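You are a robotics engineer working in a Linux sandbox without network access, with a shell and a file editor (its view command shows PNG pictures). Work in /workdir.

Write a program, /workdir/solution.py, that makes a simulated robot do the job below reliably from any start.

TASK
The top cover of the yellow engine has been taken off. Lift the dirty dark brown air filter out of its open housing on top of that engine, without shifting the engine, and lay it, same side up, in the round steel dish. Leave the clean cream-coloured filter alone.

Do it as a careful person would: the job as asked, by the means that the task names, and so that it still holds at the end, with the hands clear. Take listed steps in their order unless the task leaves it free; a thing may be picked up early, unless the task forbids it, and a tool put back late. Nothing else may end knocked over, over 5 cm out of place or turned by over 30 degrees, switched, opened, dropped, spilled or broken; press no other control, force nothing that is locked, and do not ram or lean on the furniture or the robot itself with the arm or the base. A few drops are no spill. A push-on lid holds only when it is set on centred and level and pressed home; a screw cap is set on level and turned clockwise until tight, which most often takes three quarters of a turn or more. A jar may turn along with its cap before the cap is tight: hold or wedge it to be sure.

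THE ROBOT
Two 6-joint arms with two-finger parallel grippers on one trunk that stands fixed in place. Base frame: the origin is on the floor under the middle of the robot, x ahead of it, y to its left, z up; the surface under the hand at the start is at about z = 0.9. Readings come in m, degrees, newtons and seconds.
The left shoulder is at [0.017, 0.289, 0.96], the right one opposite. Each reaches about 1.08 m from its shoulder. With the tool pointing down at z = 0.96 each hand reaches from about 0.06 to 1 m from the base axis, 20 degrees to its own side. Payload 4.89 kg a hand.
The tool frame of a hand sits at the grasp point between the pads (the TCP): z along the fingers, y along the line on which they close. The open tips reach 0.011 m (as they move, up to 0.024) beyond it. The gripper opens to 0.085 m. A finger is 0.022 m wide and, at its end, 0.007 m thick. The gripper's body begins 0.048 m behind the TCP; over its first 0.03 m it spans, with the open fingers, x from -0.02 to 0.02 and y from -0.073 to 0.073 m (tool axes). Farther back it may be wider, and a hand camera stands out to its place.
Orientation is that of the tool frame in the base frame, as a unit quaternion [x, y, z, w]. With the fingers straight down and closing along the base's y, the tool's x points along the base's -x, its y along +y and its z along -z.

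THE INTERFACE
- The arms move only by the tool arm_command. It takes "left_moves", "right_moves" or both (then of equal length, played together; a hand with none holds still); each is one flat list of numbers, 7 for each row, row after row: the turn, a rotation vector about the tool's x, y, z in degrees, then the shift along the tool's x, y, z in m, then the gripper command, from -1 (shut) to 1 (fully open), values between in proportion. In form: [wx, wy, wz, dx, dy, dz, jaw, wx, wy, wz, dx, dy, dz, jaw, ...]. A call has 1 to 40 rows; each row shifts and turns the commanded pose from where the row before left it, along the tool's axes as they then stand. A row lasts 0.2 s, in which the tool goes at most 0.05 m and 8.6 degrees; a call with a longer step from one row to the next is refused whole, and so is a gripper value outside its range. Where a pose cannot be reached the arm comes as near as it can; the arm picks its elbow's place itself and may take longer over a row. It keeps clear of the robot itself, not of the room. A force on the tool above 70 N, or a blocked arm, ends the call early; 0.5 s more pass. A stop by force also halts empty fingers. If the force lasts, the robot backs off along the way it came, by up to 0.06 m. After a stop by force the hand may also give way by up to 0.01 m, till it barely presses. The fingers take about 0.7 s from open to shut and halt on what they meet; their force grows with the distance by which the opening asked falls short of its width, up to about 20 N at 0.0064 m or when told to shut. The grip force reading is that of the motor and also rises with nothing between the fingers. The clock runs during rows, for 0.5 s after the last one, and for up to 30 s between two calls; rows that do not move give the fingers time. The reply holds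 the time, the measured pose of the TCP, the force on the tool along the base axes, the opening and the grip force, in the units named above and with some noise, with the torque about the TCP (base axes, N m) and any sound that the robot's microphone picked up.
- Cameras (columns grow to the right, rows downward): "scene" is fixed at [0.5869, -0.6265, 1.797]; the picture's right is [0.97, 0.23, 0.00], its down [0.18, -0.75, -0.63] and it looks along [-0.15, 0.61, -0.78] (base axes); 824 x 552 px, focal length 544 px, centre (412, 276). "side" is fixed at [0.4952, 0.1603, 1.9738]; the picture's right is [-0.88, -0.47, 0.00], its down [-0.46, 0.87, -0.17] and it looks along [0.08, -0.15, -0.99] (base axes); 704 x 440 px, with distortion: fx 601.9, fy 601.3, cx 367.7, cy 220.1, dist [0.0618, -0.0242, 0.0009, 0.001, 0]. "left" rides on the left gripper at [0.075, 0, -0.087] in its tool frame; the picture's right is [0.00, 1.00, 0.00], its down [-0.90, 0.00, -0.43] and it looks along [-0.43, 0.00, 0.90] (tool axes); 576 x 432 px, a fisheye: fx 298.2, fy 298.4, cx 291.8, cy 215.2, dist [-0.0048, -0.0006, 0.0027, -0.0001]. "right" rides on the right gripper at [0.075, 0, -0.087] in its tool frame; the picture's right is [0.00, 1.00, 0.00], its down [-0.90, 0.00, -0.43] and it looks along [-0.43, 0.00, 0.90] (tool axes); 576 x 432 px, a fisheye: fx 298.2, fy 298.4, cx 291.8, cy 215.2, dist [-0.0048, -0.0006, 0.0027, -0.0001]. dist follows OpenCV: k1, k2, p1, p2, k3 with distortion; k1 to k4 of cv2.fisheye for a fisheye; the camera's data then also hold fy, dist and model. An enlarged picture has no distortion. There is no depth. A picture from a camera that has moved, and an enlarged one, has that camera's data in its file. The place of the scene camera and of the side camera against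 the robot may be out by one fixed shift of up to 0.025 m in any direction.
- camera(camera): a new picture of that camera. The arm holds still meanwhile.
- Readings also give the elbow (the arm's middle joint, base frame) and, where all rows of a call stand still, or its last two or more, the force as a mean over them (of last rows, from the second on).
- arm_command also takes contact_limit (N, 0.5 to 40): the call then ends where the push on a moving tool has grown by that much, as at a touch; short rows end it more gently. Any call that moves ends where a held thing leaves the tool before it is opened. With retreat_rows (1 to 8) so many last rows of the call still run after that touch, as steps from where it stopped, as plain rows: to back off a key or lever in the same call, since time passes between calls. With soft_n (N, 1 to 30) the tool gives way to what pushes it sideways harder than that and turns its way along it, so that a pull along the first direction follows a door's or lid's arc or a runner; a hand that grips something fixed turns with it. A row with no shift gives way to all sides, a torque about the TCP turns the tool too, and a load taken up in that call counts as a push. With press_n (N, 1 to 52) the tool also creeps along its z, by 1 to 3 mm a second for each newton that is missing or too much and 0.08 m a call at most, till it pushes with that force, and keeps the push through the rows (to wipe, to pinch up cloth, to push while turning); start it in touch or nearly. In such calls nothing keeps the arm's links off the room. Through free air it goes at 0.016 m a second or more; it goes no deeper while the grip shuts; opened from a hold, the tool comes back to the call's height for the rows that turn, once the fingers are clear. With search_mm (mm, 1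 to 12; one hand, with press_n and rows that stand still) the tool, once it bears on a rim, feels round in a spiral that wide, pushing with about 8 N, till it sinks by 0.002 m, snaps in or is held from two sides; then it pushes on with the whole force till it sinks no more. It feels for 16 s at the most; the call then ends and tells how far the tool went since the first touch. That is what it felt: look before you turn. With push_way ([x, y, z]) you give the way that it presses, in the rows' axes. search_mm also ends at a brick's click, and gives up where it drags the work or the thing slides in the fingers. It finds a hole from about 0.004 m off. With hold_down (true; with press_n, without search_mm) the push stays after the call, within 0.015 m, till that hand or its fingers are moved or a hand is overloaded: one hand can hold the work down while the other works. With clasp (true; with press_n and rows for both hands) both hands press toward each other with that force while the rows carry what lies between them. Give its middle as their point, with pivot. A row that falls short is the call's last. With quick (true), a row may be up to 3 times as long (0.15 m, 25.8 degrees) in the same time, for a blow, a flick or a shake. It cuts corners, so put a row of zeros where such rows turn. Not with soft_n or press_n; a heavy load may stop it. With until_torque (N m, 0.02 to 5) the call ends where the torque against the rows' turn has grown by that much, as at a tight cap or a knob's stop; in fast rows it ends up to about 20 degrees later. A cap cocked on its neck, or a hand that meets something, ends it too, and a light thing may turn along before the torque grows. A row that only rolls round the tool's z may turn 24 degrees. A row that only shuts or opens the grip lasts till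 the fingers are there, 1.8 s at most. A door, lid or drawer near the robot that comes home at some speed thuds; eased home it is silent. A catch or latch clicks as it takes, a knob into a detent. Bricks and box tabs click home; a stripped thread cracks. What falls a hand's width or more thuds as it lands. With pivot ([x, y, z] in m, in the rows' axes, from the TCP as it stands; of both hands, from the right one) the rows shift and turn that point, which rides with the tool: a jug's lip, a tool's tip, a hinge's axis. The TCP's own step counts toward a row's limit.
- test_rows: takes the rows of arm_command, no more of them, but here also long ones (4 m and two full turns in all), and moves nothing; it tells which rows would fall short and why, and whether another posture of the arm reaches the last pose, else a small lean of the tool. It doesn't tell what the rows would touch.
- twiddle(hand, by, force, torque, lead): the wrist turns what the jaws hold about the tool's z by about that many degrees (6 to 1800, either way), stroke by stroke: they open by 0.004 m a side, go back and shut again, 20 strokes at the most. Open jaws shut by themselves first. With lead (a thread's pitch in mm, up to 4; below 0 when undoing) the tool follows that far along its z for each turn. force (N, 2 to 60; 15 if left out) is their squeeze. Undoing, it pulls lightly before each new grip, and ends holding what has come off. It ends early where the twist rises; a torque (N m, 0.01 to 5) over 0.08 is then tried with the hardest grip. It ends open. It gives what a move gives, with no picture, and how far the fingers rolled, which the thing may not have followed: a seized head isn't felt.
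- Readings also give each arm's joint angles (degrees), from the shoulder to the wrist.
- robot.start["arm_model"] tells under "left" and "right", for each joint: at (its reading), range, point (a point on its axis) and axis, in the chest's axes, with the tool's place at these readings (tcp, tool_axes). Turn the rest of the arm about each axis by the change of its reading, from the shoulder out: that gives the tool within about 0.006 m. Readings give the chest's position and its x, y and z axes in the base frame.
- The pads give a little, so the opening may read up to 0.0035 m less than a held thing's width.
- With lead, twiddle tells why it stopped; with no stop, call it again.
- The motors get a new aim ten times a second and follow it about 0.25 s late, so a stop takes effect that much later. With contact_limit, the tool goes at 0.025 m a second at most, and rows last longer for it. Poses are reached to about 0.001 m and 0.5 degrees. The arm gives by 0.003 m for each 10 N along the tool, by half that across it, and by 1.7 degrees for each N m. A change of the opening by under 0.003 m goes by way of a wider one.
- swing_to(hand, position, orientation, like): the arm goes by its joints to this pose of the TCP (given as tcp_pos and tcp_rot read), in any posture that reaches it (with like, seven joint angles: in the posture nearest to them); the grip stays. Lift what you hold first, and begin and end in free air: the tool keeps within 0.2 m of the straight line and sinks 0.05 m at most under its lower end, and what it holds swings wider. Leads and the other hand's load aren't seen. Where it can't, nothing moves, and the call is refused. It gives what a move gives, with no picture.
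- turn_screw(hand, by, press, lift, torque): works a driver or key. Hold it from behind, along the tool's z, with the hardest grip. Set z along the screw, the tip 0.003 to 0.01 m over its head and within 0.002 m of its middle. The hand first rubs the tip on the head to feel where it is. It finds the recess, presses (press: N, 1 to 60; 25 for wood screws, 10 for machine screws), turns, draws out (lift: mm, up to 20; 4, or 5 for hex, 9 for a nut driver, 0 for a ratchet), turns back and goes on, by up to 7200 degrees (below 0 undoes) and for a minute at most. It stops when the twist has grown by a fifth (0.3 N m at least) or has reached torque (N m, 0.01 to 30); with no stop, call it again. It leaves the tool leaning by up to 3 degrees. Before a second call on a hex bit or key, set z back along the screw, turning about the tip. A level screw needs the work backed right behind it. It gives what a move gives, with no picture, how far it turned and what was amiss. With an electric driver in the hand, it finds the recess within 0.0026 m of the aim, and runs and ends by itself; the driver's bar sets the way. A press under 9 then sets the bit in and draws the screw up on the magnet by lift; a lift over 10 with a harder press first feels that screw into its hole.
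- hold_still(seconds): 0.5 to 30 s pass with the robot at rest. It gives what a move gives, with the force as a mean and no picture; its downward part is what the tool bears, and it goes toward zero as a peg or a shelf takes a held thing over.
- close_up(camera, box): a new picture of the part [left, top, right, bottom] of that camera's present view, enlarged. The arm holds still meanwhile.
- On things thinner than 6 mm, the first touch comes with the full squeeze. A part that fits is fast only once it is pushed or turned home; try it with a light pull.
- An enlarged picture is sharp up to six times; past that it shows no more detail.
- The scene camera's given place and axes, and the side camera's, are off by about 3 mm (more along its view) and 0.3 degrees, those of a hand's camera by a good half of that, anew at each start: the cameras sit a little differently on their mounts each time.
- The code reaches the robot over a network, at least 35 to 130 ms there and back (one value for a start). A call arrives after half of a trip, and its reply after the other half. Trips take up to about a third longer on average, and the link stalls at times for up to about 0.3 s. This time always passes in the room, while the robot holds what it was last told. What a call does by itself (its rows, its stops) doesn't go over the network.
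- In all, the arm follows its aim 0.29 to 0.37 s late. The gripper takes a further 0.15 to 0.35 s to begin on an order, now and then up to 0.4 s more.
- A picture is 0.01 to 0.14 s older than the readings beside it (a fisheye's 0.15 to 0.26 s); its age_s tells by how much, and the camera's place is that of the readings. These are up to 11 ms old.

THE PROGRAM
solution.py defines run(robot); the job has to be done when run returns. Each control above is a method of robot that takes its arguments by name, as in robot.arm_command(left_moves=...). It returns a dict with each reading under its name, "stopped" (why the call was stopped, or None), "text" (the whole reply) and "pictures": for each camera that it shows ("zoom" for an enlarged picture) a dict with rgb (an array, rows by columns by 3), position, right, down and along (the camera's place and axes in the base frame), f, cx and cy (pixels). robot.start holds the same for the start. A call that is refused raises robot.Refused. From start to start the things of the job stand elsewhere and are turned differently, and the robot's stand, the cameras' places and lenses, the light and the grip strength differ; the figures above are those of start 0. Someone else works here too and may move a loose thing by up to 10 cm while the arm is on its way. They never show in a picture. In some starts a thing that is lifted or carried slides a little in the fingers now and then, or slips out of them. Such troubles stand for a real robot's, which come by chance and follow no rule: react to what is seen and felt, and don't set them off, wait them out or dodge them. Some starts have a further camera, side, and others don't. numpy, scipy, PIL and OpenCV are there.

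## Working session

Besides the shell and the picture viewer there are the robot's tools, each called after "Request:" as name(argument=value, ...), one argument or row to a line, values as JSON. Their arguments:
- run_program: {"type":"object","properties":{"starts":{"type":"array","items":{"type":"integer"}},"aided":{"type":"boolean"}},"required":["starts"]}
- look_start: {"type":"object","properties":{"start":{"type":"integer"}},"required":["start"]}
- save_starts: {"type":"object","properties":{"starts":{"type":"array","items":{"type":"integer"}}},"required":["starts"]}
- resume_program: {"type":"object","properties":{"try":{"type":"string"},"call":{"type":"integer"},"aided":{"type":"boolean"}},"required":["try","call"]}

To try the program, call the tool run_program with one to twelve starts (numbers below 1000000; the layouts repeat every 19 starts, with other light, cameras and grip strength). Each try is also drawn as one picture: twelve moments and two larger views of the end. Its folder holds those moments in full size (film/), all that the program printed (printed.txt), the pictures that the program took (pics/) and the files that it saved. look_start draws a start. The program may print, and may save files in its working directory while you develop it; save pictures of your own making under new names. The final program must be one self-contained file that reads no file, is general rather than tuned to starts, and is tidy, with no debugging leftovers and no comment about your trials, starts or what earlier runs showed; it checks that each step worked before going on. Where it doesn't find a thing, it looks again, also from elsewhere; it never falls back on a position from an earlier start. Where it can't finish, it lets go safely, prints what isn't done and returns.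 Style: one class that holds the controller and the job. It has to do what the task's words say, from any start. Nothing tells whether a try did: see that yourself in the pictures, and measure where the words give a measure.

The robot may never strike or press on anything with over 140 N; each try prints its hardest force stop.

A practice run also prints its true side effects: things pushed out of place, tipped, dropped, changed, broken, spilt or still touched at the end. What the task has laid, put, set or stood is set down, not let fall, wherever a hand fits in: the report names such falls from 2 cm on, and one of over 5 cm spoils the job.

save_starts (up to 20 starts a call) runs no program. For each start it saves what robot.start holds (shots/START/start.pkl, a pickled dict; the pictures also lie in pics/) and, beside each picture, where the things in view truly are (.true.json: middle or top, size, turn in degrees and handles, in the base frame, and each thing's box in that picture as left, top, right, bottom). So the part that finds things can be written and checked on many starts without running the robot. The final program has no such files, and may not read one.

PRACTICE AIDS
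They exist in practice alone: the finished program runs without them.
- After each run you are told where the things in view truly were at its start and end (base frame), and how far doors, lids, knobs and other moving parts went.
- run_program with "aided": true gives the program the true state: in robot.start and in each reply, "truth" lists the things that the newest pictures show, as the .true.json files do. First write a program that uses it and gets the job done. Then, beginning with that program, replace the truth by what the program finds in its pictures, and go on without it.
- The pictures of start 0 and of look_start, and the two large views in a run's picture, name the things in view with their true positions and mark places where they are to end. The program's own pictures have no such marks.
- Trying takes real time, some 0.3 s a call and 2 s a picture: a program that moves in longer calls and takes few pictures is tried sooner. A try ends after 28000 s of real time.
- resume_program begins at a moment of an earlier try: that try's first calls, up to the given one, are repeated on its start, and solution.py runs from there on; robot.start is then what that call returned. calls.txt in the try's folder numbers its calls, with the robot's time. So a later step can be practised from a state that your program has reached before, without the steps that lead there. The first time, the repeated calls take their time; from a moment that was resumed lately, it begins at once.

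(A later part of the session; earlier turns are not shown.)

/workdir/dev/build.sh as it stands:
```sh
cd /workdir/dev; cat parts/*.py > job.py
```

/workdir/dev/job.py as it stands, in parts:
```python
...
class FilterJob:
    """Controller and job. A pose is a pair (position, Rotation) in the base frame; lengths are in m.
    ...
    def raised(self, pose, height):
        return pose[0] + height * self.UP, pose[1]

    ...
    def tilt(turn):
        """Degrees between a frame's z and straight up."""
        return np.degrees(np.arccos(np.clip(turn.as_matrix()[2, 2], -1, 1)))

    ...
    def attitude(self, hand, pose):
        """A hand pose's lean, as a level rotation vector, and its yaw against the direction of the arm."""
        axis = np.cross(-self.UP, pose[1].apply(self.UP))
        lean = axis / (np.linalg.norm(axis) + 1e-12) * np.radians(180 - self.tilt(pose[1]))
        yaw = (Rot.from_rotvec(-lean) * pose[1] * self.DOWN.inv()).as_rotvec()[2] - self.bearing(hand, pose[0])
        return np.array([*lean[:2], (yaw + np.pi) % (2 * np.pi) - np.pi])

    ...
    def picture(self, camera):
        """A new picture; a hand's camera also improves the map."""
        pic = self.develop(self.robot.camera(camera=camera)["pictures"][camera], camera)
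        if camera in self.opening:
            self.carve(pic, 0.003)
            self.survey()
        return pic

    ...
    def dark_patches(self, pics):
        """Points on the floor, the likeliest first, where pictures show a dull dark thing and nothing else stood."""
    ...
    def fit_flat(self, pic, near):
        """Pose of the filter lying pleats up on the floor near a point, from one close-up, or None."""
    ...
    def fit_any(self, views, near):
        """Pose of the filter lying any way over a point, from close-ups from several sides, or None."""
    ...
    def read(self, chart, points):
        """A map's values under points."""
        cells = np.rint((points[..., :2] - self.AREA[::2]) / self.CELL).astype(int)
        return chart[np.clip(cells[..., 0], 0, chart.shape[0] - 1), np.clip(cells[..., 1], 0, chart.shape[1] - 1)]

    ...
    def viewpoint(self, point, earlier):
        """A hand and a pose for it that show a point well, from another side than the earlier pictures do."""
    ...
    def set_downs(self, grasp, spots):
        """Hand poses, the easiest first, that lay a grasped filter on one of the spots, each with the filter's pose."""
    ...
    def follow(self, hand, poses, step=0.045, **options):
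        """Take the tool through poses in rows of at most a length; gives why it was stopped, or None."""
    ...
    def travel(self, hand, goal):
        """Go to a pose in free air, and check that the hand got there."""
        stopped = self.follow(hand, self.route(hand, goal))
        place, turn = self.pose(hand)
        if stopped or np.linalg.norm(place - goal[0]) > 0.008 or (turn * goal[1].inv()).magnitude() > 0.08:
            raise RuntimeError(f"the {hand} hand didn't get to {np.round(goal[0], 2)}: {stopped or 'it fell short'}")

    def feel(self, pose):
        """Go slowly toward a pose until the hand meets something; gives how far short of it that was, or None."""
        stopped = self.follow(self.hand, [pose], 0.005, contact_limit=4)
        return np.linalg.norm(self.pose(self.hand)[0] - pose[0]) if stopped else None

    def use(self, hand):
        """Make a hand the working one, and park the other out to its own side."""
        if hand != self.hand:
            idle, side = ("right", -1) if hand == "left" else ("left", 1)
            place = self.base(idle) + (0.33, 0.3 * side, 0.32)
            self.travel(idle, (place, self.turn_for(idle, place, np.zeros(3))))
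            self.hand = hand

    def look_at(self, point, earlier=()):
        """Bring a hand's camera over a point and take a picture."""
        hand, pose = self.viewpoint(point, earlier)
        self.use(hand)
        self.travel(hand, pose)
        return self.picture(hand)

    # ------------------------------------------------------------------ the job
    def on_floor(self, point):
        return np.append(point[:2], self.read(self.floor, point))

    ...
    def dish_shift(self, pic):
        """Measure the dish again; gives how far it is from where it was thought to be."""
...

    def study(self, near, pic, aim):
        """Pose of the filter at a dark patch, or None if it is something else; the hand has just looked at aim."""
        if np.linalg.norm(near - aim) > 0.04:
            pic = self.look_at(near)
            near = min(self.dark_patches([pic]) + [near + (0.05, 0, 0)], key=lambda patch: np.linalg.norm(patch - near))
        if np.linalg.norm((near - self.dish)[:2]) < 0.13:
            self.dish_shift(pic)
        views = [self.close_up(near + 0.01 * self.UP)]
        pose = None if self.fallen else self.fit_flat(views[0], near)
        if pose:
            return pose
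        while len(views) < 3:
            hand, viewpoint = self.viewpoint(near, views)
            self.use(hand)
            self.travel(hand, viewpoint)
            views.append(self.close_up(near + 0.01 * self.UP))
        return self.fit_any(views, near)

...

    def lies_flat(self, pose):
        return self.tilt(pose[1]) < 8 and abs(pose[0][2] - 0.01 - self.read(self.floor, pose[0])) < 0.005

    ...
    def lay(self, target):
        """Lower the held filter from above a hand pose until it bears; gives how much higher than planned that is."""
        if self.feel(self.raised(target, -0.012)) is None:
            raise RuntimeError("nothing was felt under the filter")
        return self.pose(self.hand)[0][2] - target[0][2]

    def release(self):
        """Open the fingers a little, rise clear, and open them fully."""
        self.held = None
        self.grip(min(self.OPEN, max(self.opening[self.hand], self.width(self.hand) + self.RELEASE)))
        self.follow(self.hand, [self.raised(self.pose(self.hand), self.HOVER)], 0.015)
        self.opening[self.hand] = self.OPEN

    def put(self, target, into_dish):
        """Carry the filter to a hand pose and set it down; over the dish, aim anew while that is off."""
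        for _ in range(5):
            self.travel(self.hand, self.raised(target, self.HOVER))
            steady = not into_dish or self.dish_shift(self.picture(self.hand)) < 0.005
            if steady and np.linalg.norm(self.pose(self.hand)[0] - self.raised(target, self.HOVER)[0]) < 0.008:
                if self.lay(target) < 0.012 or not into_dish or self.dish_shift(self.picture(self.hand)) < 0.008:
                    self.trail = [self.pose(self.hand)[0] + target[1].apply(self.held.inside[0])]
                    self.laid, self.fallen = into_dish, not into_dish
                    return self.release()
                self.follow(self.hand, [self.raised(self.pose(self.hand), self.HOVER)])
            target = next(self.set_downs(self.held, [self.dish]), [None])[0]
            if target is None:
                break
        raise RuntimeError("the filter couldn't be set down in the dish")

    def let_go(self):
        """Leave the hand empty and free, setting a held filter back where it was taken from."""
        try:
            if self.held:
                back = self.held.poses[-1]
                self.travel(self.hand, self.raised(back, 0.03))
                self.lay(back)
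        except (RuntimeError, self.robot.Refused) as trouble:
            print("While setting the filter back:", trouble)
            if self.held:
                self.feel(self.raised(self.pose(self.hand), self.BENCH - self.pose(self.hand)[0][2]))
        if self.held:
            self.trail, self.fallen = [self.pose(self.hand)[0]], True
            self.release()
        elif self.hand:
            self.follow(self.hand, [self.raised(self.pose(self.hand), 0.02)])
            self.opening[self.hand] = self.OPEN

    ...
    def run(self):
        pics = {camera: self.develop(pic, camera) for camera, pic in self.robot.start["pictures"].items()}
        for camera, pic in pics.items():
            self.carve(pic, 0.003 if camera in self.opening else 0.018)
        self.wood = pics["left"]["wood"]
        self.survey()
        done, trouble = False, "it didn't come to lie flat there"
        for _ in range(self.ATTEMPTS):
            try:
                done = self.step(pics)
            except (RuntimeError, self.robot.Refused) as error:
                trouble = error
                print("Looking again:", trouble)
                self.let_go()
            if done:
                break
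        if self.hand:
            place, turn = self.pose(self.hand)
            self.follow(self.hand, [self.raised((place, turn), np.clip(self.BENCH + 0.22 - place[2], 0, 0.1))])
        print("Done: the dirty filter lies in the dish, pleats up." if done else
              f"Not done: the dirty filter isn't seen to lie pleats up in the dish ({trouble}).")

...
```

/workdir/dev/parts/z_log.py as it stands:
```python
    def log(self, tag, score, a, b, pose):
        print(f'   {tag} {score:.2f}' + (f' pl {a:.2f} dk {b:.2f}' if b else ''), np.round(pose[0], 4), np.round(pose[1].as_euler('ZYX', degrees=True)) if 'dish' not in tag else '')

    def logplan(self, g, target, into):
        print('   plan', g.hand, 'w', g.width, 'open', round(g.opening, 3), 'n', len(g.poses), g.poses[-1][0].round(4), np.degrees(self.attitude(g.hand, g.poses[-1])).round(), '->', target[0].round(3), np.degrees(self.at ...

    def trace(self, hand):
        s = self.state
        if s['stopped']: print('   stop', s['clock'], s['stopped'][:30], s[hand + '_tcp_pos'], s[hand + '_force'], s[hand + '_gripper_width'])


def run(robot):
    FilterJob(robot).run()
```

View /workdir/pics/m5.png

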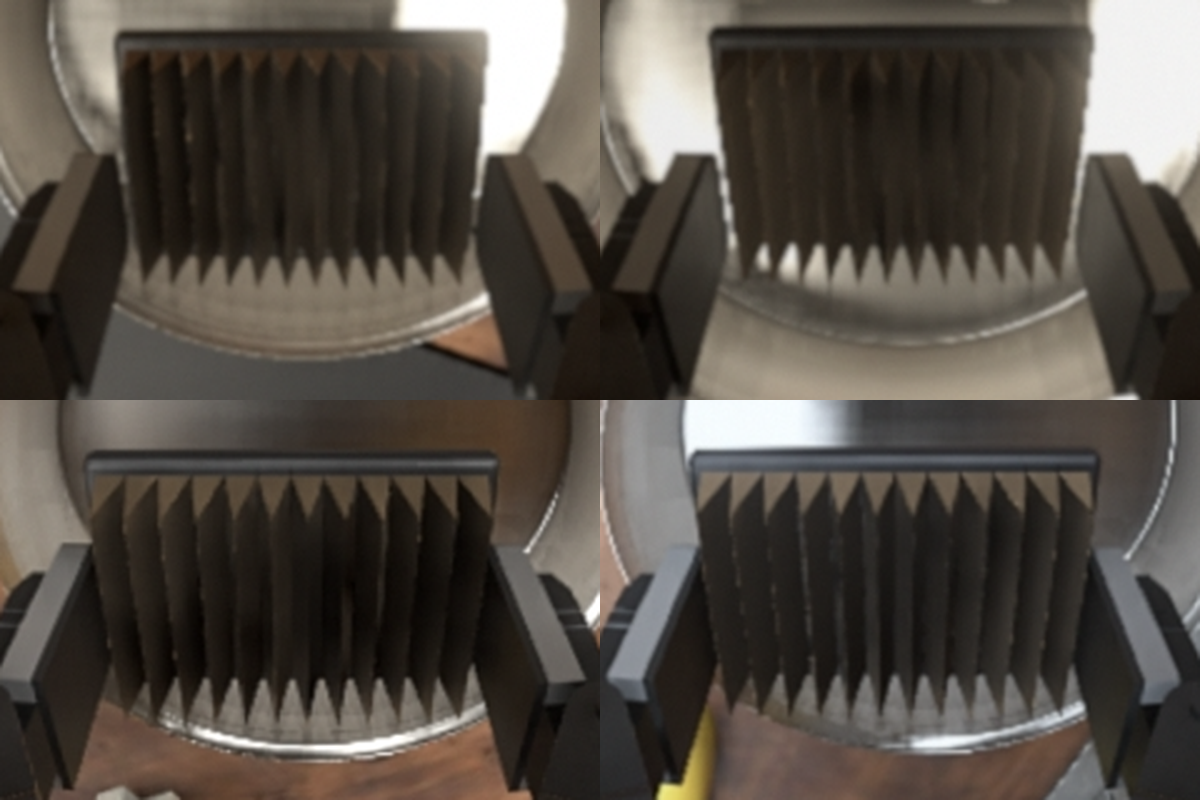

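```bash
cd /workdir/dev; python3 - <<'EOF'
import re
def sub(f,a,b):
    s=open(f).read(); assert s.count(a)==1,(f,a,s.count(a)); open(f,'w').write(s.replace(a,b))
sub('parts/i_move.py','''        """Go slowly toward a pose until the hand meets something; gives how far short of it that was, or None."""
        stopped = self.follow(self.hand, [pose], 0.005, contact_limit=4)
        return np.linalg.norm(self.pose(self.hand)[0] - pose[0]) if stopped else None
''','''        """Go slowly toward a pose until the hand meets something twice at one place.

        Gives how far short of the pose that was, or None if nothing was met.
        """
        short = np.inf
        for _ in range(6):
            if not self.follow(self.hand, [pose], 0.005, contact_limit=4):
                return None
            before, short = short, np.linalg.norm(self.pose(self.hand)[0] - pose[0])
            if before - short < 0.0015:
                break
        return short
''')
sub('parts/i_move.py','''    def look_at(self, point, earlier=()):
        """Bring a hand's camera over a point and take a picture."""
        hand, pose = self.viewpoint(point, earlier)
        self.use(hand)
        self.travel(hand, pose)
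        return self.picture(hand)
''','''    def faces(self, point):
        """Whether the working hand's camera has a good view of a point as it stands."""
        place, turn = self.pose(self.hand)
        sight = turn.inv().apply(point - place) - self.CAMERA
        return np.linalg.norm(np.cross(sight, self.CLEAR_VIEW)) < 0.04 and 0.17 < sight @ self.CLEAR_VIEW < 0.36

    def look_at(self, point, earlier=()):
        """Take a picture of a point with a hand's camera, from another side than the earlier ones."""
        if earlier or self.hand is None or not self.faces(point):
            hand, pose = self.viewpoint(point, earlier)
            self.use(hand)
            self.travel(hand, pose)
        return self.picture(self.hand)
''')
s=open('parts/j_job.py').read()
a=s.index('    def study('); b=s.index('    def lies_flat(')
s=s[:a]+'''    def study(self, near):
        """Pose of the filter at a dark patch, or None if that is something else."""
        pic = self.look_at(near)
        if np.linalg.norm((near - self.dish)[:2]) < 0.13:
            self.dish_shift(pic)
        near = next((patch for patch in self.dark_patches([pic]) if np.linalg.norm(patch - near) < 0.05), near)
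        views = [self.close_up(near + 0.01 * self.UP)]
        pose = None if self.fallen else self.fit_flat(views[0], near)
        while pose is None and len(views) < 3:
            self.look_at(near, views)
            views.append(self.close_up(near + 0.01 * self.UP))
        return pose or self.fit_any(views, near)

    def find_filter(self):
        """Look for the dirty filter along the way that it was last carried, then all over the bench."""
        first, last = self.trail[0], self.trail[-1]
        way = np.linspace(last, first, int(np.linalg.norm((last - first)[:2]) / 0.14) + 1)
        for aims in (way, [self.housing[0], self.dish, (self.housing[0] + self.dish) / 2]):
            pics = [self.look_at(self.on_floor(aim)) for aim in aims]
            if len(pics) > 1:
                pics.append(self.picture("scene"))
            for near in self.dark_patches(pics):
                pose = self.study(near)
                if pose:
                    self.trail = [pose[0]]
                    return pose
        raise RuntimeError("the dirty filter wasn't found")

'''+s[b:]
a=s.index('    def put('); b=s.index('    def let_go(')
s=s[:a]+'''    def put(self, target, into_dish):
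        """Carry the filter to a hand pose and set it down; over the dish, aim anew while that stands elsewhere."""
        for _ in range(5):
            self.travel(self.hand, self.raised(target, self.HOVER))
            if not into_dish or self.dish_shift(self.picture(self.hand)) < 0.005:
                if self.lay(target) < 0.016 or not into_dish or self.dish_shift(self.picture(self.hand)) < 0.008:
                    self.trail = [self.pose(self.hand)[0] + target[1].apply(self.held.inside[0])]
                    self.laid, self.fallen = into_dish, not into_dish
                    return self.release()
                self.follow(self.hand, [self.raised(self.pose(self.hand), self.HOVER)])
            target, _ = next(self.set_downs(self.held, [self.dish]), (None, None))
            if target is None:
                break
        raise RuntimeError("the filter couldn't be set down in the dish")

'''+s[b:]
s=s.replace('print("Looking again:", trouble)','print("Looking again:", trouble)\n                self.note("AGAIN", trouble)')
open('parts/j_job.py','w').write(s)
open('parts/z_log.py','w').write('''
    def note(self, *a):
        with open('log.txt', 'a') as f: print(self.state.get('clock'), *a, file=f)

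    def log(self, tag, score, a, b, pose):
        self.note(f'   {tag} {score:.2f}' + (f' pl {a:.2f} dk {b:.2f}' if b else ''), np.round(pose[0], 4), np.round(pose[1].as_euler('ZYX', degrees=True)) if 'dish' not in tag else '')

    def logplan(self, g, target, into):
        self.note('   plan', g.hand, 'w', g.width, 'open', round(g.opening, 3), 'n', len(g.poses), g.poses[-1][0].round(4), np.degrees(self.attitude(g.hand, g.poses[-1])).round(), '->', target[0].round(3), np.degrees(self.attitude(g.hand, target)).round(), 'dish' if into else f'rest {self.tilt(g.rest):.0f}')

    def trace(self, hand):
        s = self.state
        if s['stopped']: self.note('   stop', s['stopped'][:50], s[hand + '_tcp_pos'], s[hand + '_force'], s[hand + '_gripper_width'])


def run(robot):
    FilterJob(robot).run()
''')
open('harness.py','w').write('''

SALT, LOW, HIGH = %SALT%, %LOW%, %HIGH%
class Dropper:
    """Robot wrapper that opens the fingers once in the first carry."""
    def __init__(s, robot):
        s.r, s.start, s.Refused, s.job, s.dropped, s.last = robot, robot.start, robot.Refused, None, False, None
        s.u = np.random.default_rng(SALT + int(robot.start['pictures']['scene']['rgb'].sum()) % 100000).uniform(LOW, HIGH)
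    def seen(s, reply):
        for t in reply.get('truth') or []:
            if 'dirty' in t['name']:
                now = (t['centre'], t.get('yaw'), t.get('tilt'))
                if now != s.last and not s.job.held: s.job.note('   TRUE', *now)
                s.last = now
        return reply
    def camera(s, **k): return s.seen(s.r.camera(**k))
    def close_up(s, **k): return s.seen(s.r.close_up(**k))
    def arm_command(s, **k):
        j = s.job
        if j.held and not s.dropped and 'contact_limit' not in k and len(k[j.hand + '_moves']) > 7:
            rows = np.reshape(k[j.hand + '_moves'], (-1, 7)); n = len(rows); at = int(s.u * n)
            rows = np.vstack([rows, np.tile([0, 0, 0, 0, 0, 0, -1.0], (10, 1))])[:at + 10]
            rows[at:at + 3, 6] = 0.85
            k[j.hand + '_moves'] = rows.ravel().tolist(); s.dropped = True
            j.note('DROP at row', at, 'of', n)
        return s.r.arm_command(**k)
def run(robot):
    d = Dropper(robot); d.job = FilterJob(d); d.job.run()
''')
open('mkh.sh','w').write('''cd /workdir/dev; sh build.sh; (cat job.py; sed "s/%SALT%/$1/; s/%LOW%/$2/; s/%HIGH%/$3/" harness.py) > ../solution.py
''')
EOF
sh mkh.sh 1 0 0.9; python3 -c "import ast;ast.parse(open('/workdir/solution.py').read())"
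```

```text
(no output)
```

Request:
run_program(
  starts=[20,21,23,24,25,26],
  aided=true,
)

```text
start 20: the program ran to its end; ended at 84 s after 43 calls; force stops 0; side effects: none; picture: runs/008_start20/film.png
truly, at the start (base frame, m): dirty air filter middle [0.707, 0.19, 1.081], turned -90.0 degrees; steel parts dish middle [0.378, -0.064, 0.921], turned 161.0 degrees; spray button middle [0.501, 0.267, 1.102], slid to -0.0 (shut 0.0, open 0.003); penetrating oil spray middle [0.501, 0.267, 0.998], turned -28.0 degrees; nylon door glide middle [0.58, -0.135, 0.916], turned -90.0 degrees; large flat screwdriver middle [0.647, -0.203, 0.914], turned -86.0 degrees; bent rail middle [0.563, -0.38, 0.91], turned to 18.0 degrees (shut -30.0, open 28.0); pinched door track middle [0.565, -0.38, 0.908], turned -90.0 degrees; small washer middle [0.662, 0.381, 1.09], turned -90.0 degrees; steel shim plate middle [0.661, 0.379, 1.087], turned -90.0 degrees; small washer middle [0.665, 0.402, 1.09], turned -90.0 degrees
truly, at the end (base frame, m): dirty air filter middle [0.378, -0.067, 0.924], turned -40.0 degrees; steel parts dish middle [0.378, -0.064, 0.921], turned 161.0 degrees; nylon door glide middle [0.58, -0.135, 0.916], turned -90.0 degrees; large flat screwdriver middle [0.647, -0.203, 0.914], turned -86.0 degrees; spray button middle [0.501, 0.267, 1.102], slid to -0.0 (shut 0.0, open 0.003); penetrating oil spray middle [0.501, 0.267, 0.998], turned -28.0 degrees; bent rail middle [0.563, -0.38, 0.91], turned to 18.0 degrees (shut -30.0, open 28.0); pinched door track middle [0.565, -0.38, 0.908], turned -90.0 degrees; clean air filter middle [0.76, -0.12, 0.91], turned -85.0 degrees; yellow two-stroke engine middle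 [0.708, 0.236, 0.999], turned -90.0 degrees
truly, parts that move: spray button slides from 0 (shut) to 3 (open) mm: -0 at the start, -0 to -0 on the way, -0 at the end; bent rail turns from -30 (shut) to 28 (open) degrees: 18 at the start, -16 to 18 on the way, 18 at the end; flywheel turns from 0 (shut) to 360 (open) degrees: -0 at the start, -0 to -0 on the way, 0 at the end; bent rail turns from -30 (shut) to 28 (open) degrees: 18 at the start, 18 to 18 on the way, 18 at the end; bent rail turns from -30 (shut) to 28 (open) degrees: -16 at the start, -16 to -16 on the way, -16 at the end
Looking again: the filter slipped out of the fingers
Done: the dirty filter lies in the dish, pleats up.

start 21: the program ran to its end; ended at 87 s after 59 calls; force stops 0; side effects: none; picture: runs/008_start21/film.png
truly, at the start (base frame, m): dirty air filter middle [0.757, 0.19, 1.081], turned -90.0 degrees; steel parts dish middle [0.414, -0.046, 0.921], turned 94.0 degrees; spray button middle [0.551, 0.267, 1.102], slid to -0.0 (shut 0.0, open 0.003); penetrating oil spray middle [0.551, 0.267, 0.998], turned -28.0 degrees; small washer middle [0.712, 0.381, 1.09], turned -90.0 degrees; steel shim plate middle [0.711, 0.379, 1.087], turned -90.0 degrees; small washer middle [0.715, 0.402, 1.09], turned -90.0 degrees; yellow two-stroke engine middle [0.758, 0.236, 0.999], turned -90.0 degrees; timber block middle [0.769, 0.34, 0.954], turned -90.0 degrees; brass slug middle [0.569, 0.543, 0.914], turned -106.0 degrees; engine side cover middle [0.684, 0.511, 0.919], turned -15.0 degrees; nylon door glide middle [0.63, -0.135, 0.916], turned -90.0 degrees
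truly, at the end (base frame, m): dirty air filter middle [0.417, -0.047, 0.924], turned -140.0 degrees; steel parts dish middle [0.414, -0.046, 0.921], turned 94.0 degrees; nylon door glide middle [0.63, -0.135, 0.916], turned -90.0 degrees; large flat screwdriver middle [0.697, -0.203, 0.914], turned -86.0 degrees; spray button middle [0.551, 0.267, 1.102], slid to -0.0 (shut 0.0, open 0.003); penetrating oil spray middle [0.551, 0.267, 0.998], turned -28.0 degrees; air filter cover middle [0.42, -0.55, 0.927], turned -90.0 degrees; bent rail middle [0.613, -0.38, 0.91], turned to 18.0 degrees (shut -30.0, open 28.0); pinched door track middle [0.615, -0.38, 0.908], turned -90.0 degrees; clean air filter middle [0.81, -0.12, 0.91], turned -85.0 degrees; bent rail middle [0.594, -0.76, 0.91], turned to -16.0 degrees (shut -30.0, open 28.0); yellow two-stroke engine middle [0.758, 0.236, 0.999], turned -90.0 degrees; spread door track middle [0.6, -0.76, 0.908], turned -90.0 degrees
truly, parts that move: spray button slides from 0 (shut) to 3 (open) mm: -0 at the start, -0 to -0 on the way, -0 at the end; bent rail turns from -30 (shut) to 28 (open) degrees: -16 at the start, -16 to -16 on the way, -16 at the end; flywheel turns from 0 (shut) to 360 (open) degrees: -0 at the start, -0 to -0 on the way, -0 at the end; bent rail turns from -30 (shut) to 28 (open) degrees: 18 at the start, 18 to 18 on the way, 18 at the end; bent rail turns from -30 (shut) to 28 (open) degrees: -16 at the start, -16 to -16 on the way, -16 at the end
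Looking again: the fingers met something on their way round the filter
Looking again: the filter slipped out of the fingers
Done: the dirty filter lies in the dish, pleats up.

start 23: the program ran to its end; ended at 67 s after 40 calls; force stops 0; side effects: none; picture: runs/008_start23/film.png
truly, at the start (base frame, m): dirty air filter middle [0.757, 0.19, 1.081], turned -90.0 degrees; steel parts dish middle [0.544, 0.044, 0.921], turned 51.0 degrees; spray button middle [0.551, 0.267, 1.102], slid to -0.0 (shut 0.0, open 0.003); penetrating oil spray middle [0.551, 0.267, 0.998], turned -28.0 degrees; small washer middle [0.712, 0.381, 1.09], turned -90.0 degrees; steel shim plate middle [0.711, 0.379, 1.087], turned -90.0 degrees; small washer middle [0.715, 0.402, 1.09], turned -90.0 degrees; yellow two-stroke engine middle [0.758, 0.236, 0.999], turned -90.0 degrees
truly, at the end (base frame, m): dirty air filter middle [0.541, 0.042, 0.924], turned -120.0 degrees; steel parts dish middle [0.544, 0.044, 0.921], turned 51.0 degrees; nylon door glide middle [0.63, -0.135, 0.916], turned -90.0 degrees; spray button middle [0.551, 0.267, 1.102], slid to -0.0 (shut 0.0, open 0.003); large flat screwdriver middle [0.697, -0.203, 0.914], turned -86.0 degrees; penetrating oil spray middle [0.551, 0.267, 0.998], turned -28.0 degrees; yellow two-stroke engine middle [0.758, 0.236, 0.999], turned -90.0 degrees; clean air filter middle [0.81, -0.12, 0.91], turned -85.0 degrees; flywheel middle [0.831, 0.17, 0.98], turned to 0.0 degrees (shut 0.0, open 360.0); bottle cap middle [0.94, -0.09, 1.085], turned -90.0 degrees; air filter cover middle [0.42, -0.55, 0.927], turned -90.0 degrees; small washer middle [0.712, 0.381, 1.09], turned -90.0 degrees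; steel shim plate middle [0.711, 0.379, 1.087], turned -90.0 degrees; fuel mix bottle middle [0.94, -0.09, 0.995], turned -90.0 degrees; bent rail middle [0.594, -0.76, 0.91], turned to -16.0 degrees (shut -30.0, open 28.0); timber block middle [0.769, 0.34, 0.954], turned -90.0 degrees
truly, parts that move: spray button slides from 0 (shut) to 3 (open) mm: -0 at the start, -0 to -0 on the way, -0 at the end; bent rail turns from -30 (shut) to 28 (open) degrees: -16 at the start, -16 to 18 on the way, -16 at the end; flywheel turns from 0 (shut) to 360 (open) degrees: -0 at the start, -0 to -0 on the way, 0 at the end
Looking again: the filter slipped out of the fingers
Done: the dirty filter lies in the dish, pleats up.

start 24: the program ran to its end; ended at 77 s after 44 calls; force stops 0; side effects: none; picture: runs/008_start24/film.png
truly, at the start (base frame, m): dirty air filter middle [0.757, 0.19, 1.081], turned -90.0 degrees; steel parts dish middle [0.381, -0.045, 0.921], turned -149.0 degrees; spray button middle [0.551, 0.267, 1.102], slid to -0.0 (shut 0.0, open 0.003); nylon door glide middle [0.63, -0.135, 0.916], turned -90.0 degrees; penetrating oil spray middle [0.551, 0.267, 0.998], turned -28.0 degrees
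truly, at the end (base frame, m): dirty air filter middle [0.383, -0.049, 0.924], turned -140.0 degrees; steel parts dish middle [0.381, -0.045, 0.921], turned -149.0 degrees; nylon door glide middle [0.63, -0.135, 0.916], turned -90.0 degrees; spray button middle [0.551, 0.267, 1.102], slid to -0.0 (shut 0.0, open 0.003); large flat screwdriver middle [0.697, -0.203, 0.914], turned -86.0 degrees; penetrating oil spray middle [0.551, 0.267, 0.998], turned -28.0 degrees; air filter cover middle [0.42, -0.55, 0.927], turned -90.0 degrees; bent rail middle [0.594, -0.76, 0.91], turned to -16.0 degrees (shut -30.0, open 28.0); spread door track middle [0.6, -0.76, 0.908], turned -90.0 degrees; bent rail middle [0.613, -0.38, 0.91], turned to 18.0 degrees (shut -30.0, open 28.0); pinched door track middle [0.615, -0.38, 0.908], turned -90.0 degrees
truly, parts that move: spray button slides from 0 (shut) to 3 (open) mm: -0 at the start, -0 to -0 on the way, -0 at the end; bent rail turns from -30 (shut) to 28 (open) degrees: -16 at the start, -16 to 18 on the way, -16 at the end; flywheel turns from 0 (shut) to 360 (open) degrees: -0 at the start, -0 to -0 on the way, 0 at the end; bent rail turns from -30 (shut) to 28 (open) degrees: 18 at the start, 18 to 18 on the way, 18 at the end; bent rail turns from -30 (shut) to 28 (open) degrees: -16 at the start, -16 to -16 on the way, -16 at the end
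Looking again: the filter slipped out of the fingers
Done: the dirty filter lies in the dish, pleats up.

start 25: the program ran to its end; ended at 120 s after 72 calls; force stops 0; side effects: none; picture: runs/008_start25/film.png
truly, at the start (base frame, m): dirty air filter middle [0.807, 0.19, 1.081], turned -90.0 degrees; steel parts dish middle [0.584, -0.01, 0.921], turned -158.0 degrees; spray button middle [0.601, 0.267, 1.102], slid to -0.0 (shut 0.0, open 0.003); penetrating oil spray middle [0.601, 0.267, 0.998], turned -28.0 degrees
truly, at the end (base frame, m): dirty air filter middle [0.582, -0.009, 0.924], turned -120.0 degrees; steel parts dish middle [0.584, -0.01, 0.921], turned -158.0 degrees; nylon door glide middle [0.68, -0.135, 0.916], turned -90.0 degrees; large flat screwdriver middle [0.747, -0.202, 0.914], turned -86.0 degrees; spray button middle [0.601, 0.267, 1.102], slid to -0.0 (shut 0.0, open 0.003); clean air filter middle [0.86, -0.12, 0.91], turned -85.0 degrees; penetrating oil spray middle [0.601, 0.267, 0.998], turned -28.0 degrees; yellow two-stroke engine middle [0.808, 0.236, 0.999], turned -90.0 degrees; flywheel middle [0.881, 0.17, 0.98], turned to -0.0 degrees (shut 0.0, open 360.0); bent rail middle [0.663, -0.38, 0.91], turned to 18.0 degrees (shut -30.0, open 28.0); bottle cap middle [0.99, -0.09, 1.085], turned -90.0 degrees; pinched door track middle [0.665, -0.38, 0.908], turned -90.0 degrees; air filter cover middle [0.47, -0.55, 0.927], turned -90.0 degrees; fuel mix bottle middle [0.99, -0.09, 0.995], turned -90.0 degrees; new spark plug middle [0.893, -0.3, 0.91], turned -90.0 degrees; bent rail middle [0.644, -0.76, 0.91], turned to -16.0 degrees (shut -30.0, open 28.0)
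truly, parts that move: spray button slides from 0 (shut) to 3 (open) mm: -0 at the start, -0 to -0 on the way, -0 at the end; flywheel turns from 0 (shut) to 360 (open) degrees: -0 at the start, -0 to -0 on the way, -0 at the end; bent rail turns from -30 (shut) to 28 (open) degrees: 18 at the start, -16 to 18 on the way, -16 at the end; bent rail turns from -30 (shut) to 28 (open) degrees: 18 at the start, 18 to 18 on the way, 18 at the end; bent rail turns from -30 (shut) to 28 (open) degrees: -16 at the start, -16 to -16 on the way, -16 at the end
Looking again: the filter isn't where it was
Looking again: the filter slipped out of the fingers
Looking again: the filter slipped out of the fingers
Done: the dirty filter lies in the dish, pleats up.

start 26: the program ran to its end; ended at 82 s after 44 calls; force stops 0; side effects: none; picture: runs/008_start26/film.png
truly, at the start (base frame, m): dirty air filter middle [0.807, 0.24, 1.081], turned -90.0 degrees; steel parts dish middle [0.495, -0.076, 0.921], turned 25.0 degrees; nylon door glide middle [0.68, -0.085, 0.916], turned -90.0 degrees; bent rail middle [0.663, -0.33, 0.91], turned to 18.0 degrees (shut -30.0, open 28.0); pinched door track middle [0.665, -0.33, 0.908], turned -90.0 degrees; large flat screwdriver middle [0.747, -0.153, 0.914], turned -86.0 degrees
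truly, at the end (base frame, m): dirty air filter middle [0.494, -0.077, 0.924], turned -140.0 degrees; steel parts dish middle [0.495, -0.076, 0.921], turned 25.0 degrees; nylon door glide middle [0.68, -0.085, 0.916], turned -90.0 degrees; large flat screwdriver middle [0.747, -0.153, 0.914], turned -86.0 degrees; bent rail middle [0.663, -0.33, 0.91], turned to 18.0 degrees (shut -30.0, open 28.0); pinched door track middle [0.665, -0.33, 0.908], turned -90.0 degrees; clean air filter middle [0.86, -0.07, 0.91], turned -85.0 degrees; spray button middle [0.601, 0.316, 1.102], slid to -0.0 (shut 0.0, open 0.003); penetrating oil spray middle [0.601, 0.316, 0.998], turned -28.0 degrees; air filter cover middle [0.47, -0.5, 0.927], turned -90.0 degrees; bent rail middle [0.644, -0.71, 0.91], turned to -16.0 degrees (shut -30.0, open 28.0)
truly, parts that move: bent rail turns from -30 (shut) to 28 (open) degrees: 18 at the start, -16 to 18 on the way, 18 at the end; flywheel turns from 0 (shut) to 360 (open) degrees: -0 at the start, -0 to -0 on the way, 0 at the end; spray button slides from 0 (shut) to 3 (open) mm: -0 at the start, -0 to -0 on the way, -0 at the end; bent rail turns from -30 (shut) to 28 (open) degrees: 18 at the start, 18 to 18 on the way, 18 at the end; bent rail turns from -30 (shut) to 28 (open) degrees: -16 at the start, -16 to -16 on the way, -16 at the end
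Looking again: the filter slipped out of the fingers
Done: the dirty filter lies in the dish, pleats up.
```

```bash
cd /workdir; for s in 20 21 23 24 25 26; do echo "== $s"; grep -v "dish again\|housing\| dish 0" runs/008_start$s/log.txt | sed 's/stopped in row//; s/(left hand)//; s/the force on the tool//; s/  */ /g' | cut -c1-150; done
```

```text
== 20
9.8 TRUE [0.707, 0.19, 1.081] -90.0 0
9.8 flat 0.82 pl 0.52 dk -1.33 [0.7071 0.1888 1.081 ] [90. 0. 0.]
9.8 plan left w 0.064 open 0.085 n 1 [0.7071 0.1888 1.0963] [ 0. -0. 20.] -> [ 0.377 -0.068 0.939] [ 0. -0. 7.] dish
13.2 flat 0.68 pl 0.46 dk -1.15 [0.7076 0.1889 1.081 ] [90. 0. 0.]
20.3 DROP at row 4 of 15
23.8 AGAIN the filter slipped out of the fingers
24.7 TRUE [0.576, 0.087, 0.91] -108.0 0
46.0 any 0.75 pl 0.38 dk -1.29 [0.577 0.0865 0.9085] [72. 1. 4.]
46.0 settle 0.72 [0.5764 0.0867 0.91 ] [72. 0. 0.]
46.0 plan right w 0.064 open 0.085 n 1 [0.5749 0.0872 0.9252] [ -2. -6. -63.] -> [ 0.376 -0.069 0.939] [ 5. -4. 2.] dish
78.3 stop 12 (right hand): the force on the t [0.3765, -0.0692, 0.9398] [0.9, 0.1, 0.3] 0.0639
79.4 stop 2 (right hand): the force on the to [0.3764, -0.069, 0.9398] [0.2, 0.3, 1.2] 0.0639
82.1 TRUE [0.378, -0.067, 0.924] -40.0 0
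82.1 flat 0.54 pl 0.63 dk -1.36 [ 0.3801 -0.0698 0.924 ] [139. 0. 0.]
== 21
9.9 TRUE [0.757, 0.19, 1.081] -90.0 0
9.9 flat 0.85 pl 0.46 dk -1.20 [0.7556 0.1889 1.081 ] [91. 0. 0.]
9.9 plan left w 0.064 open 0.085 n 1 [0.7556 0.1889 1.0963] [ 0. -0. 19.] -> [ 0.414 -0.048 0.939] [ 0. -0. 3.] dish
13.4 TRUE [0.743, 0.242, 1.081] -84.0 0
13.4 flat 0.77 pl 0.49 dk -1.35 [0.7551 0.1906 1.081 ] [90. 0. 0.]
16.6 stop 11 : the force on the to [0.7554, 0.1891, 1.1016] [0.9, -0.1, 1.5] 0.0853
17.7 stop 2 : the force on the too [0.7553, 0.1893, 1.1016] [-0.3, -0.6, 0.9] 0.0853
17.7 AGAIN the fingers met something on their way round the filter
19.9 TRUE [0.743, 0.243, 1.081] -84.0 0
21.6 flat 0.80 pl 0.40 dk -1.09 [0.7411 0.2433 1.081 ] [96. 0. 0.]
21.6 plan left w 0.064 open 0.085 n 1 [0.7416 0.2383 1.0963] [ 0. -0. 21.] -> [ 0.414 -0.048 0.939] [ 0. -0. 3.] dish
23.7 flat 0.69 pl 0.47 dk -1.32 [0.741 0.2422 1.081 ] [92. 0. 0.]
30.9 DROP at row 9 of 17
35.5 AGAIN the filter slipped out of the fingers
36.4 TRUE [0.567, 0.085, 0.91] -111.0 0
56.4 any 0.75 pl 0.27 dk -1.26 [0.5659 0.0862 0.9102] [-111. -0. -2.]
56.4 settle 0.75 [0.566 0.0861 0.91 ] [-111. 0. 0.]
56.4 plan left w 0.064 open 0.085 n 1 [0.5675 0.0855 0.9252] [ 2. 6. 12.] -> [ 0.415 -0.05 0.939] [5. 4. 3.] dish
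79.4 stop 13 : the force on the to [0.4163, -0.0463, 0.939] [0.1, -0.2, 2.2] 0.0642
80.5 stop 2 : the force on the too [0.4164, -0.0463, 0.939] [-0.3, -0.7, 1.1] 0.0642
83.3 TRUE [0.417, -0.047, 0.924] -140.0 0
85.0 flat 0.74 pl 0.36 dk -1.64 [ 0.4155 -0.0446 0.924 ] [41. 0. 0.]
== 23
10.2 TRUE [0.757, 0.19, 1.081] -90.0 0
10.2 flat 0.80 pl 0.50 dk -1.30 [0.7578 0.1891 1.081 ] [90. 0. 0.]
10.2 plan left w 0.064 open 0.085 n 1 [0.7578 0.1891 1.0963] [ 0. -0. 19.] -> [0.542 0.042 0.939] [ 0. -0. 8.] dish
14.1 flat 0.76 pl 0.49 dk -1.30 [0.7582 0.1889 1.081 ] [90. 0. 0.]
21.1 DROP at row 1 of 11
24.1 AGAIN the filter slipped out of the fingers
25.0 TRUE [0.713, 0.16, 1.097] -96.0 0
28.2 TRUE [0.74, 0.158, 1.081] -90.0 0
36.8 any 0.61 pl 0.47 dk -1.13 [0.7409 0.1572 1.0829] [90. -1. 13.]
36.8 settle 0.53 [0.7398 0.1569 1.081 ] [90. 0. 0.]
36.8 plan left w 0.064 open 0.085 n 1 [0.7398 0.1569 1.0963] [ 0. -0. 21.] -> [0.542 0.042 0.939] [0. 0. 8.] dish
59.6 stop 13 : the force on the to [0.5421, 0.0414, 0.9383] [-0.2, -0.2, 1.2] 0.0639
60.7 stop 2 : the force on the too [0.5421, 0.0414, 0.9383] [0.2, -0.5, 0.7] 0.0639
63.5 TRUE [0.541, 0.042, 0.924] -120.0 0
65.2 flat 0.66 pl 0.36 dk -1.23 [0.5406 0.0411 0.924 ] [60. 0. 0.]
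== 24
11.3 TRUE [0.757, 0.19, 1.081] -90.0 0
11.3 flat 0.79 pl 0.39 dk -1.01 [0.7534 0.1897 1.081 ] [90. 0. 0.]
11.3 plan left w 0.064 open 0.085 n 1 [0.7534 0.1897 1.0963] [ 0. -0. 19.] -> [ 0.381 -0.046 0.939] [ 0. -0. 5.] dish
15.4 flat 0.74 pl 0.49 dk -1.28 [0.7538 0.1887 1.081 ] [90. 0. 0.]
22.6 DROP at row 9 of 16
27.2 AGAIN the filter slipped out of the fingers
28.1 TRUE [0.536, 0.049, 0.91] -114.0 0
48.8 any 0.70 pl 0.41 dk -1.17 [0.5337 0.0499 0.9079] [66. 1. -1.]
48.8 settle 0.65 [0.5331 0.0495 0.91 ] [66. 0. 0.]
48.8 plan left w 0.064 open 0.085 n 1 [0.5346 0.0489 0.9252] [ 2. 5. 14.] -> [ 0.382 -0.047 0.939] [5. 4. 5.] dish
70.5 stop 13 : the force on the to [0.3821, -0.048, 0.9396] [-1.0, 0.5, 1.5] 0.0639
71.6 stop 2 : the force on the too [0.382, -0.048, 0.9396] [0.1, 0.2, 2.0] 0.0639
74.4 TRUE [0.383, -0.049, 0.924] -140.0 0
74.4 flat 0.48 pl 0.43 dk -1.42 [ 0.3812 -0.0462 0.924 ] [40. 0. 0.]
== 25
10.9 TRUE [0.807, 0.19, 1.081] -90.0 0
10.9 flat 0.77 pl 0.53 dk -1.32 [0.8059 0.1905 1.081 ] [89. 0. 0.]
10.9 plan left w 0.064 open 0.085 n 1 [0.8059 0.1905 1.0963] [ 0. -0. 16.] -> [ 0.581 -0.014 0.939] [ 0. -0. 10.] dish
14.6 TRUE [0.82, 0.217, 1.081] -90.0 0
14.6 flat 0.37 pl 0.04 dk -1.55 [0.8016 0.2083 1.081 ] [0. 0. 0.]
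14.6 AGAIN the filter isn't where it was
17.6 flat 0.77 pl 0.51 dk -1.53 [0.8185 0.2181 1.081 ] [90. 0. 0.]
17.6 plan left w 0.064 open 0.085 n 1 [0.8185 0.2181 1.0963] [ 0. -0. 15.] -> [ 0.581 -0.014 0.939] [ 0. -0. 10.] dish
19.9 flat 0.75 pl 0.47 dk -1.34 [0.8181 0.2183 1.081 ] [90. 0. 0.]
27.1 DROP at row 0 of 13
29.8 AGAIN the filter slipped out of the fingers
30.9 TRUE [0.82, 0.218, 1.081] -89.0 0
43.9 any 0.73 pl 0.50 dk -1.23 [0.8197 0.2187 1.081 ] [91. -2. -0.]
43.9 settle 0.73 [0.8196 0.2189 1.081 ] [91. 0. 0.]
43.9 plan left w 0.064 open 0.085 n 1 [0.8196 0.2189 1.0963] [-0. -0. 16.] -> [ 0.581 -0.014 0.939] [-0. -0. 10.] dish
67.3 stop 13 : the held thing left [0.5831, -0.0144, 0.989] [0.2, 0.3, 0.1] 0.0001
67.3 AGAIN the filter slipped out of the fingers
68.2 TRUE [0.598, -0.001, 0.924] -107.0 0
85.4 any 0.63 pl 0.45 dk -1.26 [ 5.965e-01 -2.000e-04 9.250e-01] [74. -2. -4.]
85.4 settle 0.62 [ 5.974e-01 -1.000e-04 9.240e-01] [74. 0. 0.]
85.4 plan left w 0.064 open 0.085 n 3 [ 0.5943 -0.0107 0.9393] [-0. 0. 23.] -> [ 0.587 -0.011 0.939] [-0. -0. 9.] dish
111.9 stop 12 : the force on the to [0.5808, -0.0072, 0.9433] [0.0, 0.4, 1.4] 0.0641
113.0 stop 3 : the force on the too [0.5809, -0.0081, 0.9433] [-0.1, -0.6, 2.5] 0.0641
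115.8 TRUE [0.582, -0.009, 0.924] -120.0 0
117.6 flat 0.62 pl 0.39 dk -1.37 [ 0.5806 -0.0088 0.924 ] [60. 0. 0.]
== 26
12.0 TRUE [0.807, 0.24, 1.081] -90.0 0
12.0 flat 0.78 pl 0.64 dk -1.73 [0.8091 0.2385 1.081 ] [91. 0. 0.]
12.0 plan left w 0.064 open 0.085 n 1 [0.8091 0.2385 1.0963] [ 0. -0. 14.] -> [ 0.494 -0.078 0.939] [ 0. -0. -1.] dish
15.9 flat 0.74 pl 0.51 dk -1.34 [0.8084 0.2386 1.081 ] [90. 0. 0.]
23.0 DROP at row 9 of 16
27.6 AGAIN the filter slipped out of the fingers
28.5 TRUE [0.6, 0.035, 0.91] -121.0 0
52.9 any 0.73 pl 0.47 dk -1.11 [0.6001 0.034 0.9126] [58. 1. -1.]
52.9 settle 0.65 [0.6011 0.0344 0.91 ] [59. 0. 0.]
52.9 plan left w 0.064 open 0.085 n 1 [0.6011 0.0344 0.9253] [-0. 0. 4.] -> [ 0.494 -0.078 0.939] [ 0. 0. -1.] dish
75.0 stop 13 : the force on the to [0.4945, -0.0776, 0.9394] [0.3, 0.8, 1.1] 0.0639
76.1 stop 2 : the force on the too [0.4944, -0.0776, 0.9394] [0.1, -0.4, 1.4] 0.0639
79.0 TRUE [0.494, -0.077, 0.924] -140.0 0
79.0 flat 0.57 pl 0.47 dk -1.44 [ 0.4954 -0.0775 0.924 ] [40. 0. 0.]
```

```bash
cd /workdir/dev; cat > lg.sh <<'EOF'
# usage: lg.sh run [starts]
r=$1; shift; cd /workdir/runs
for d in $( [ $# -gt 0 ] && for s in "$@"; do echo ${r}_start$s; done || ls -d ${r}_start* ); do echo "== $d"; grep -v "dish again\|housing\| dish 0\|stopped in row 2 " $d/log.txt | awk '/DROP|AGAIN/{p=1} p' | sed 's/stopped in row//; s/(left hand)//; s/the force on the t[ol]*//; s/  */ /g; s/the filter slipped out of the fingers/slip/' | cut -c1-140; done
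EOF
sh mkh.sh 2 0.08 0.28
```

```text
(no output)
```

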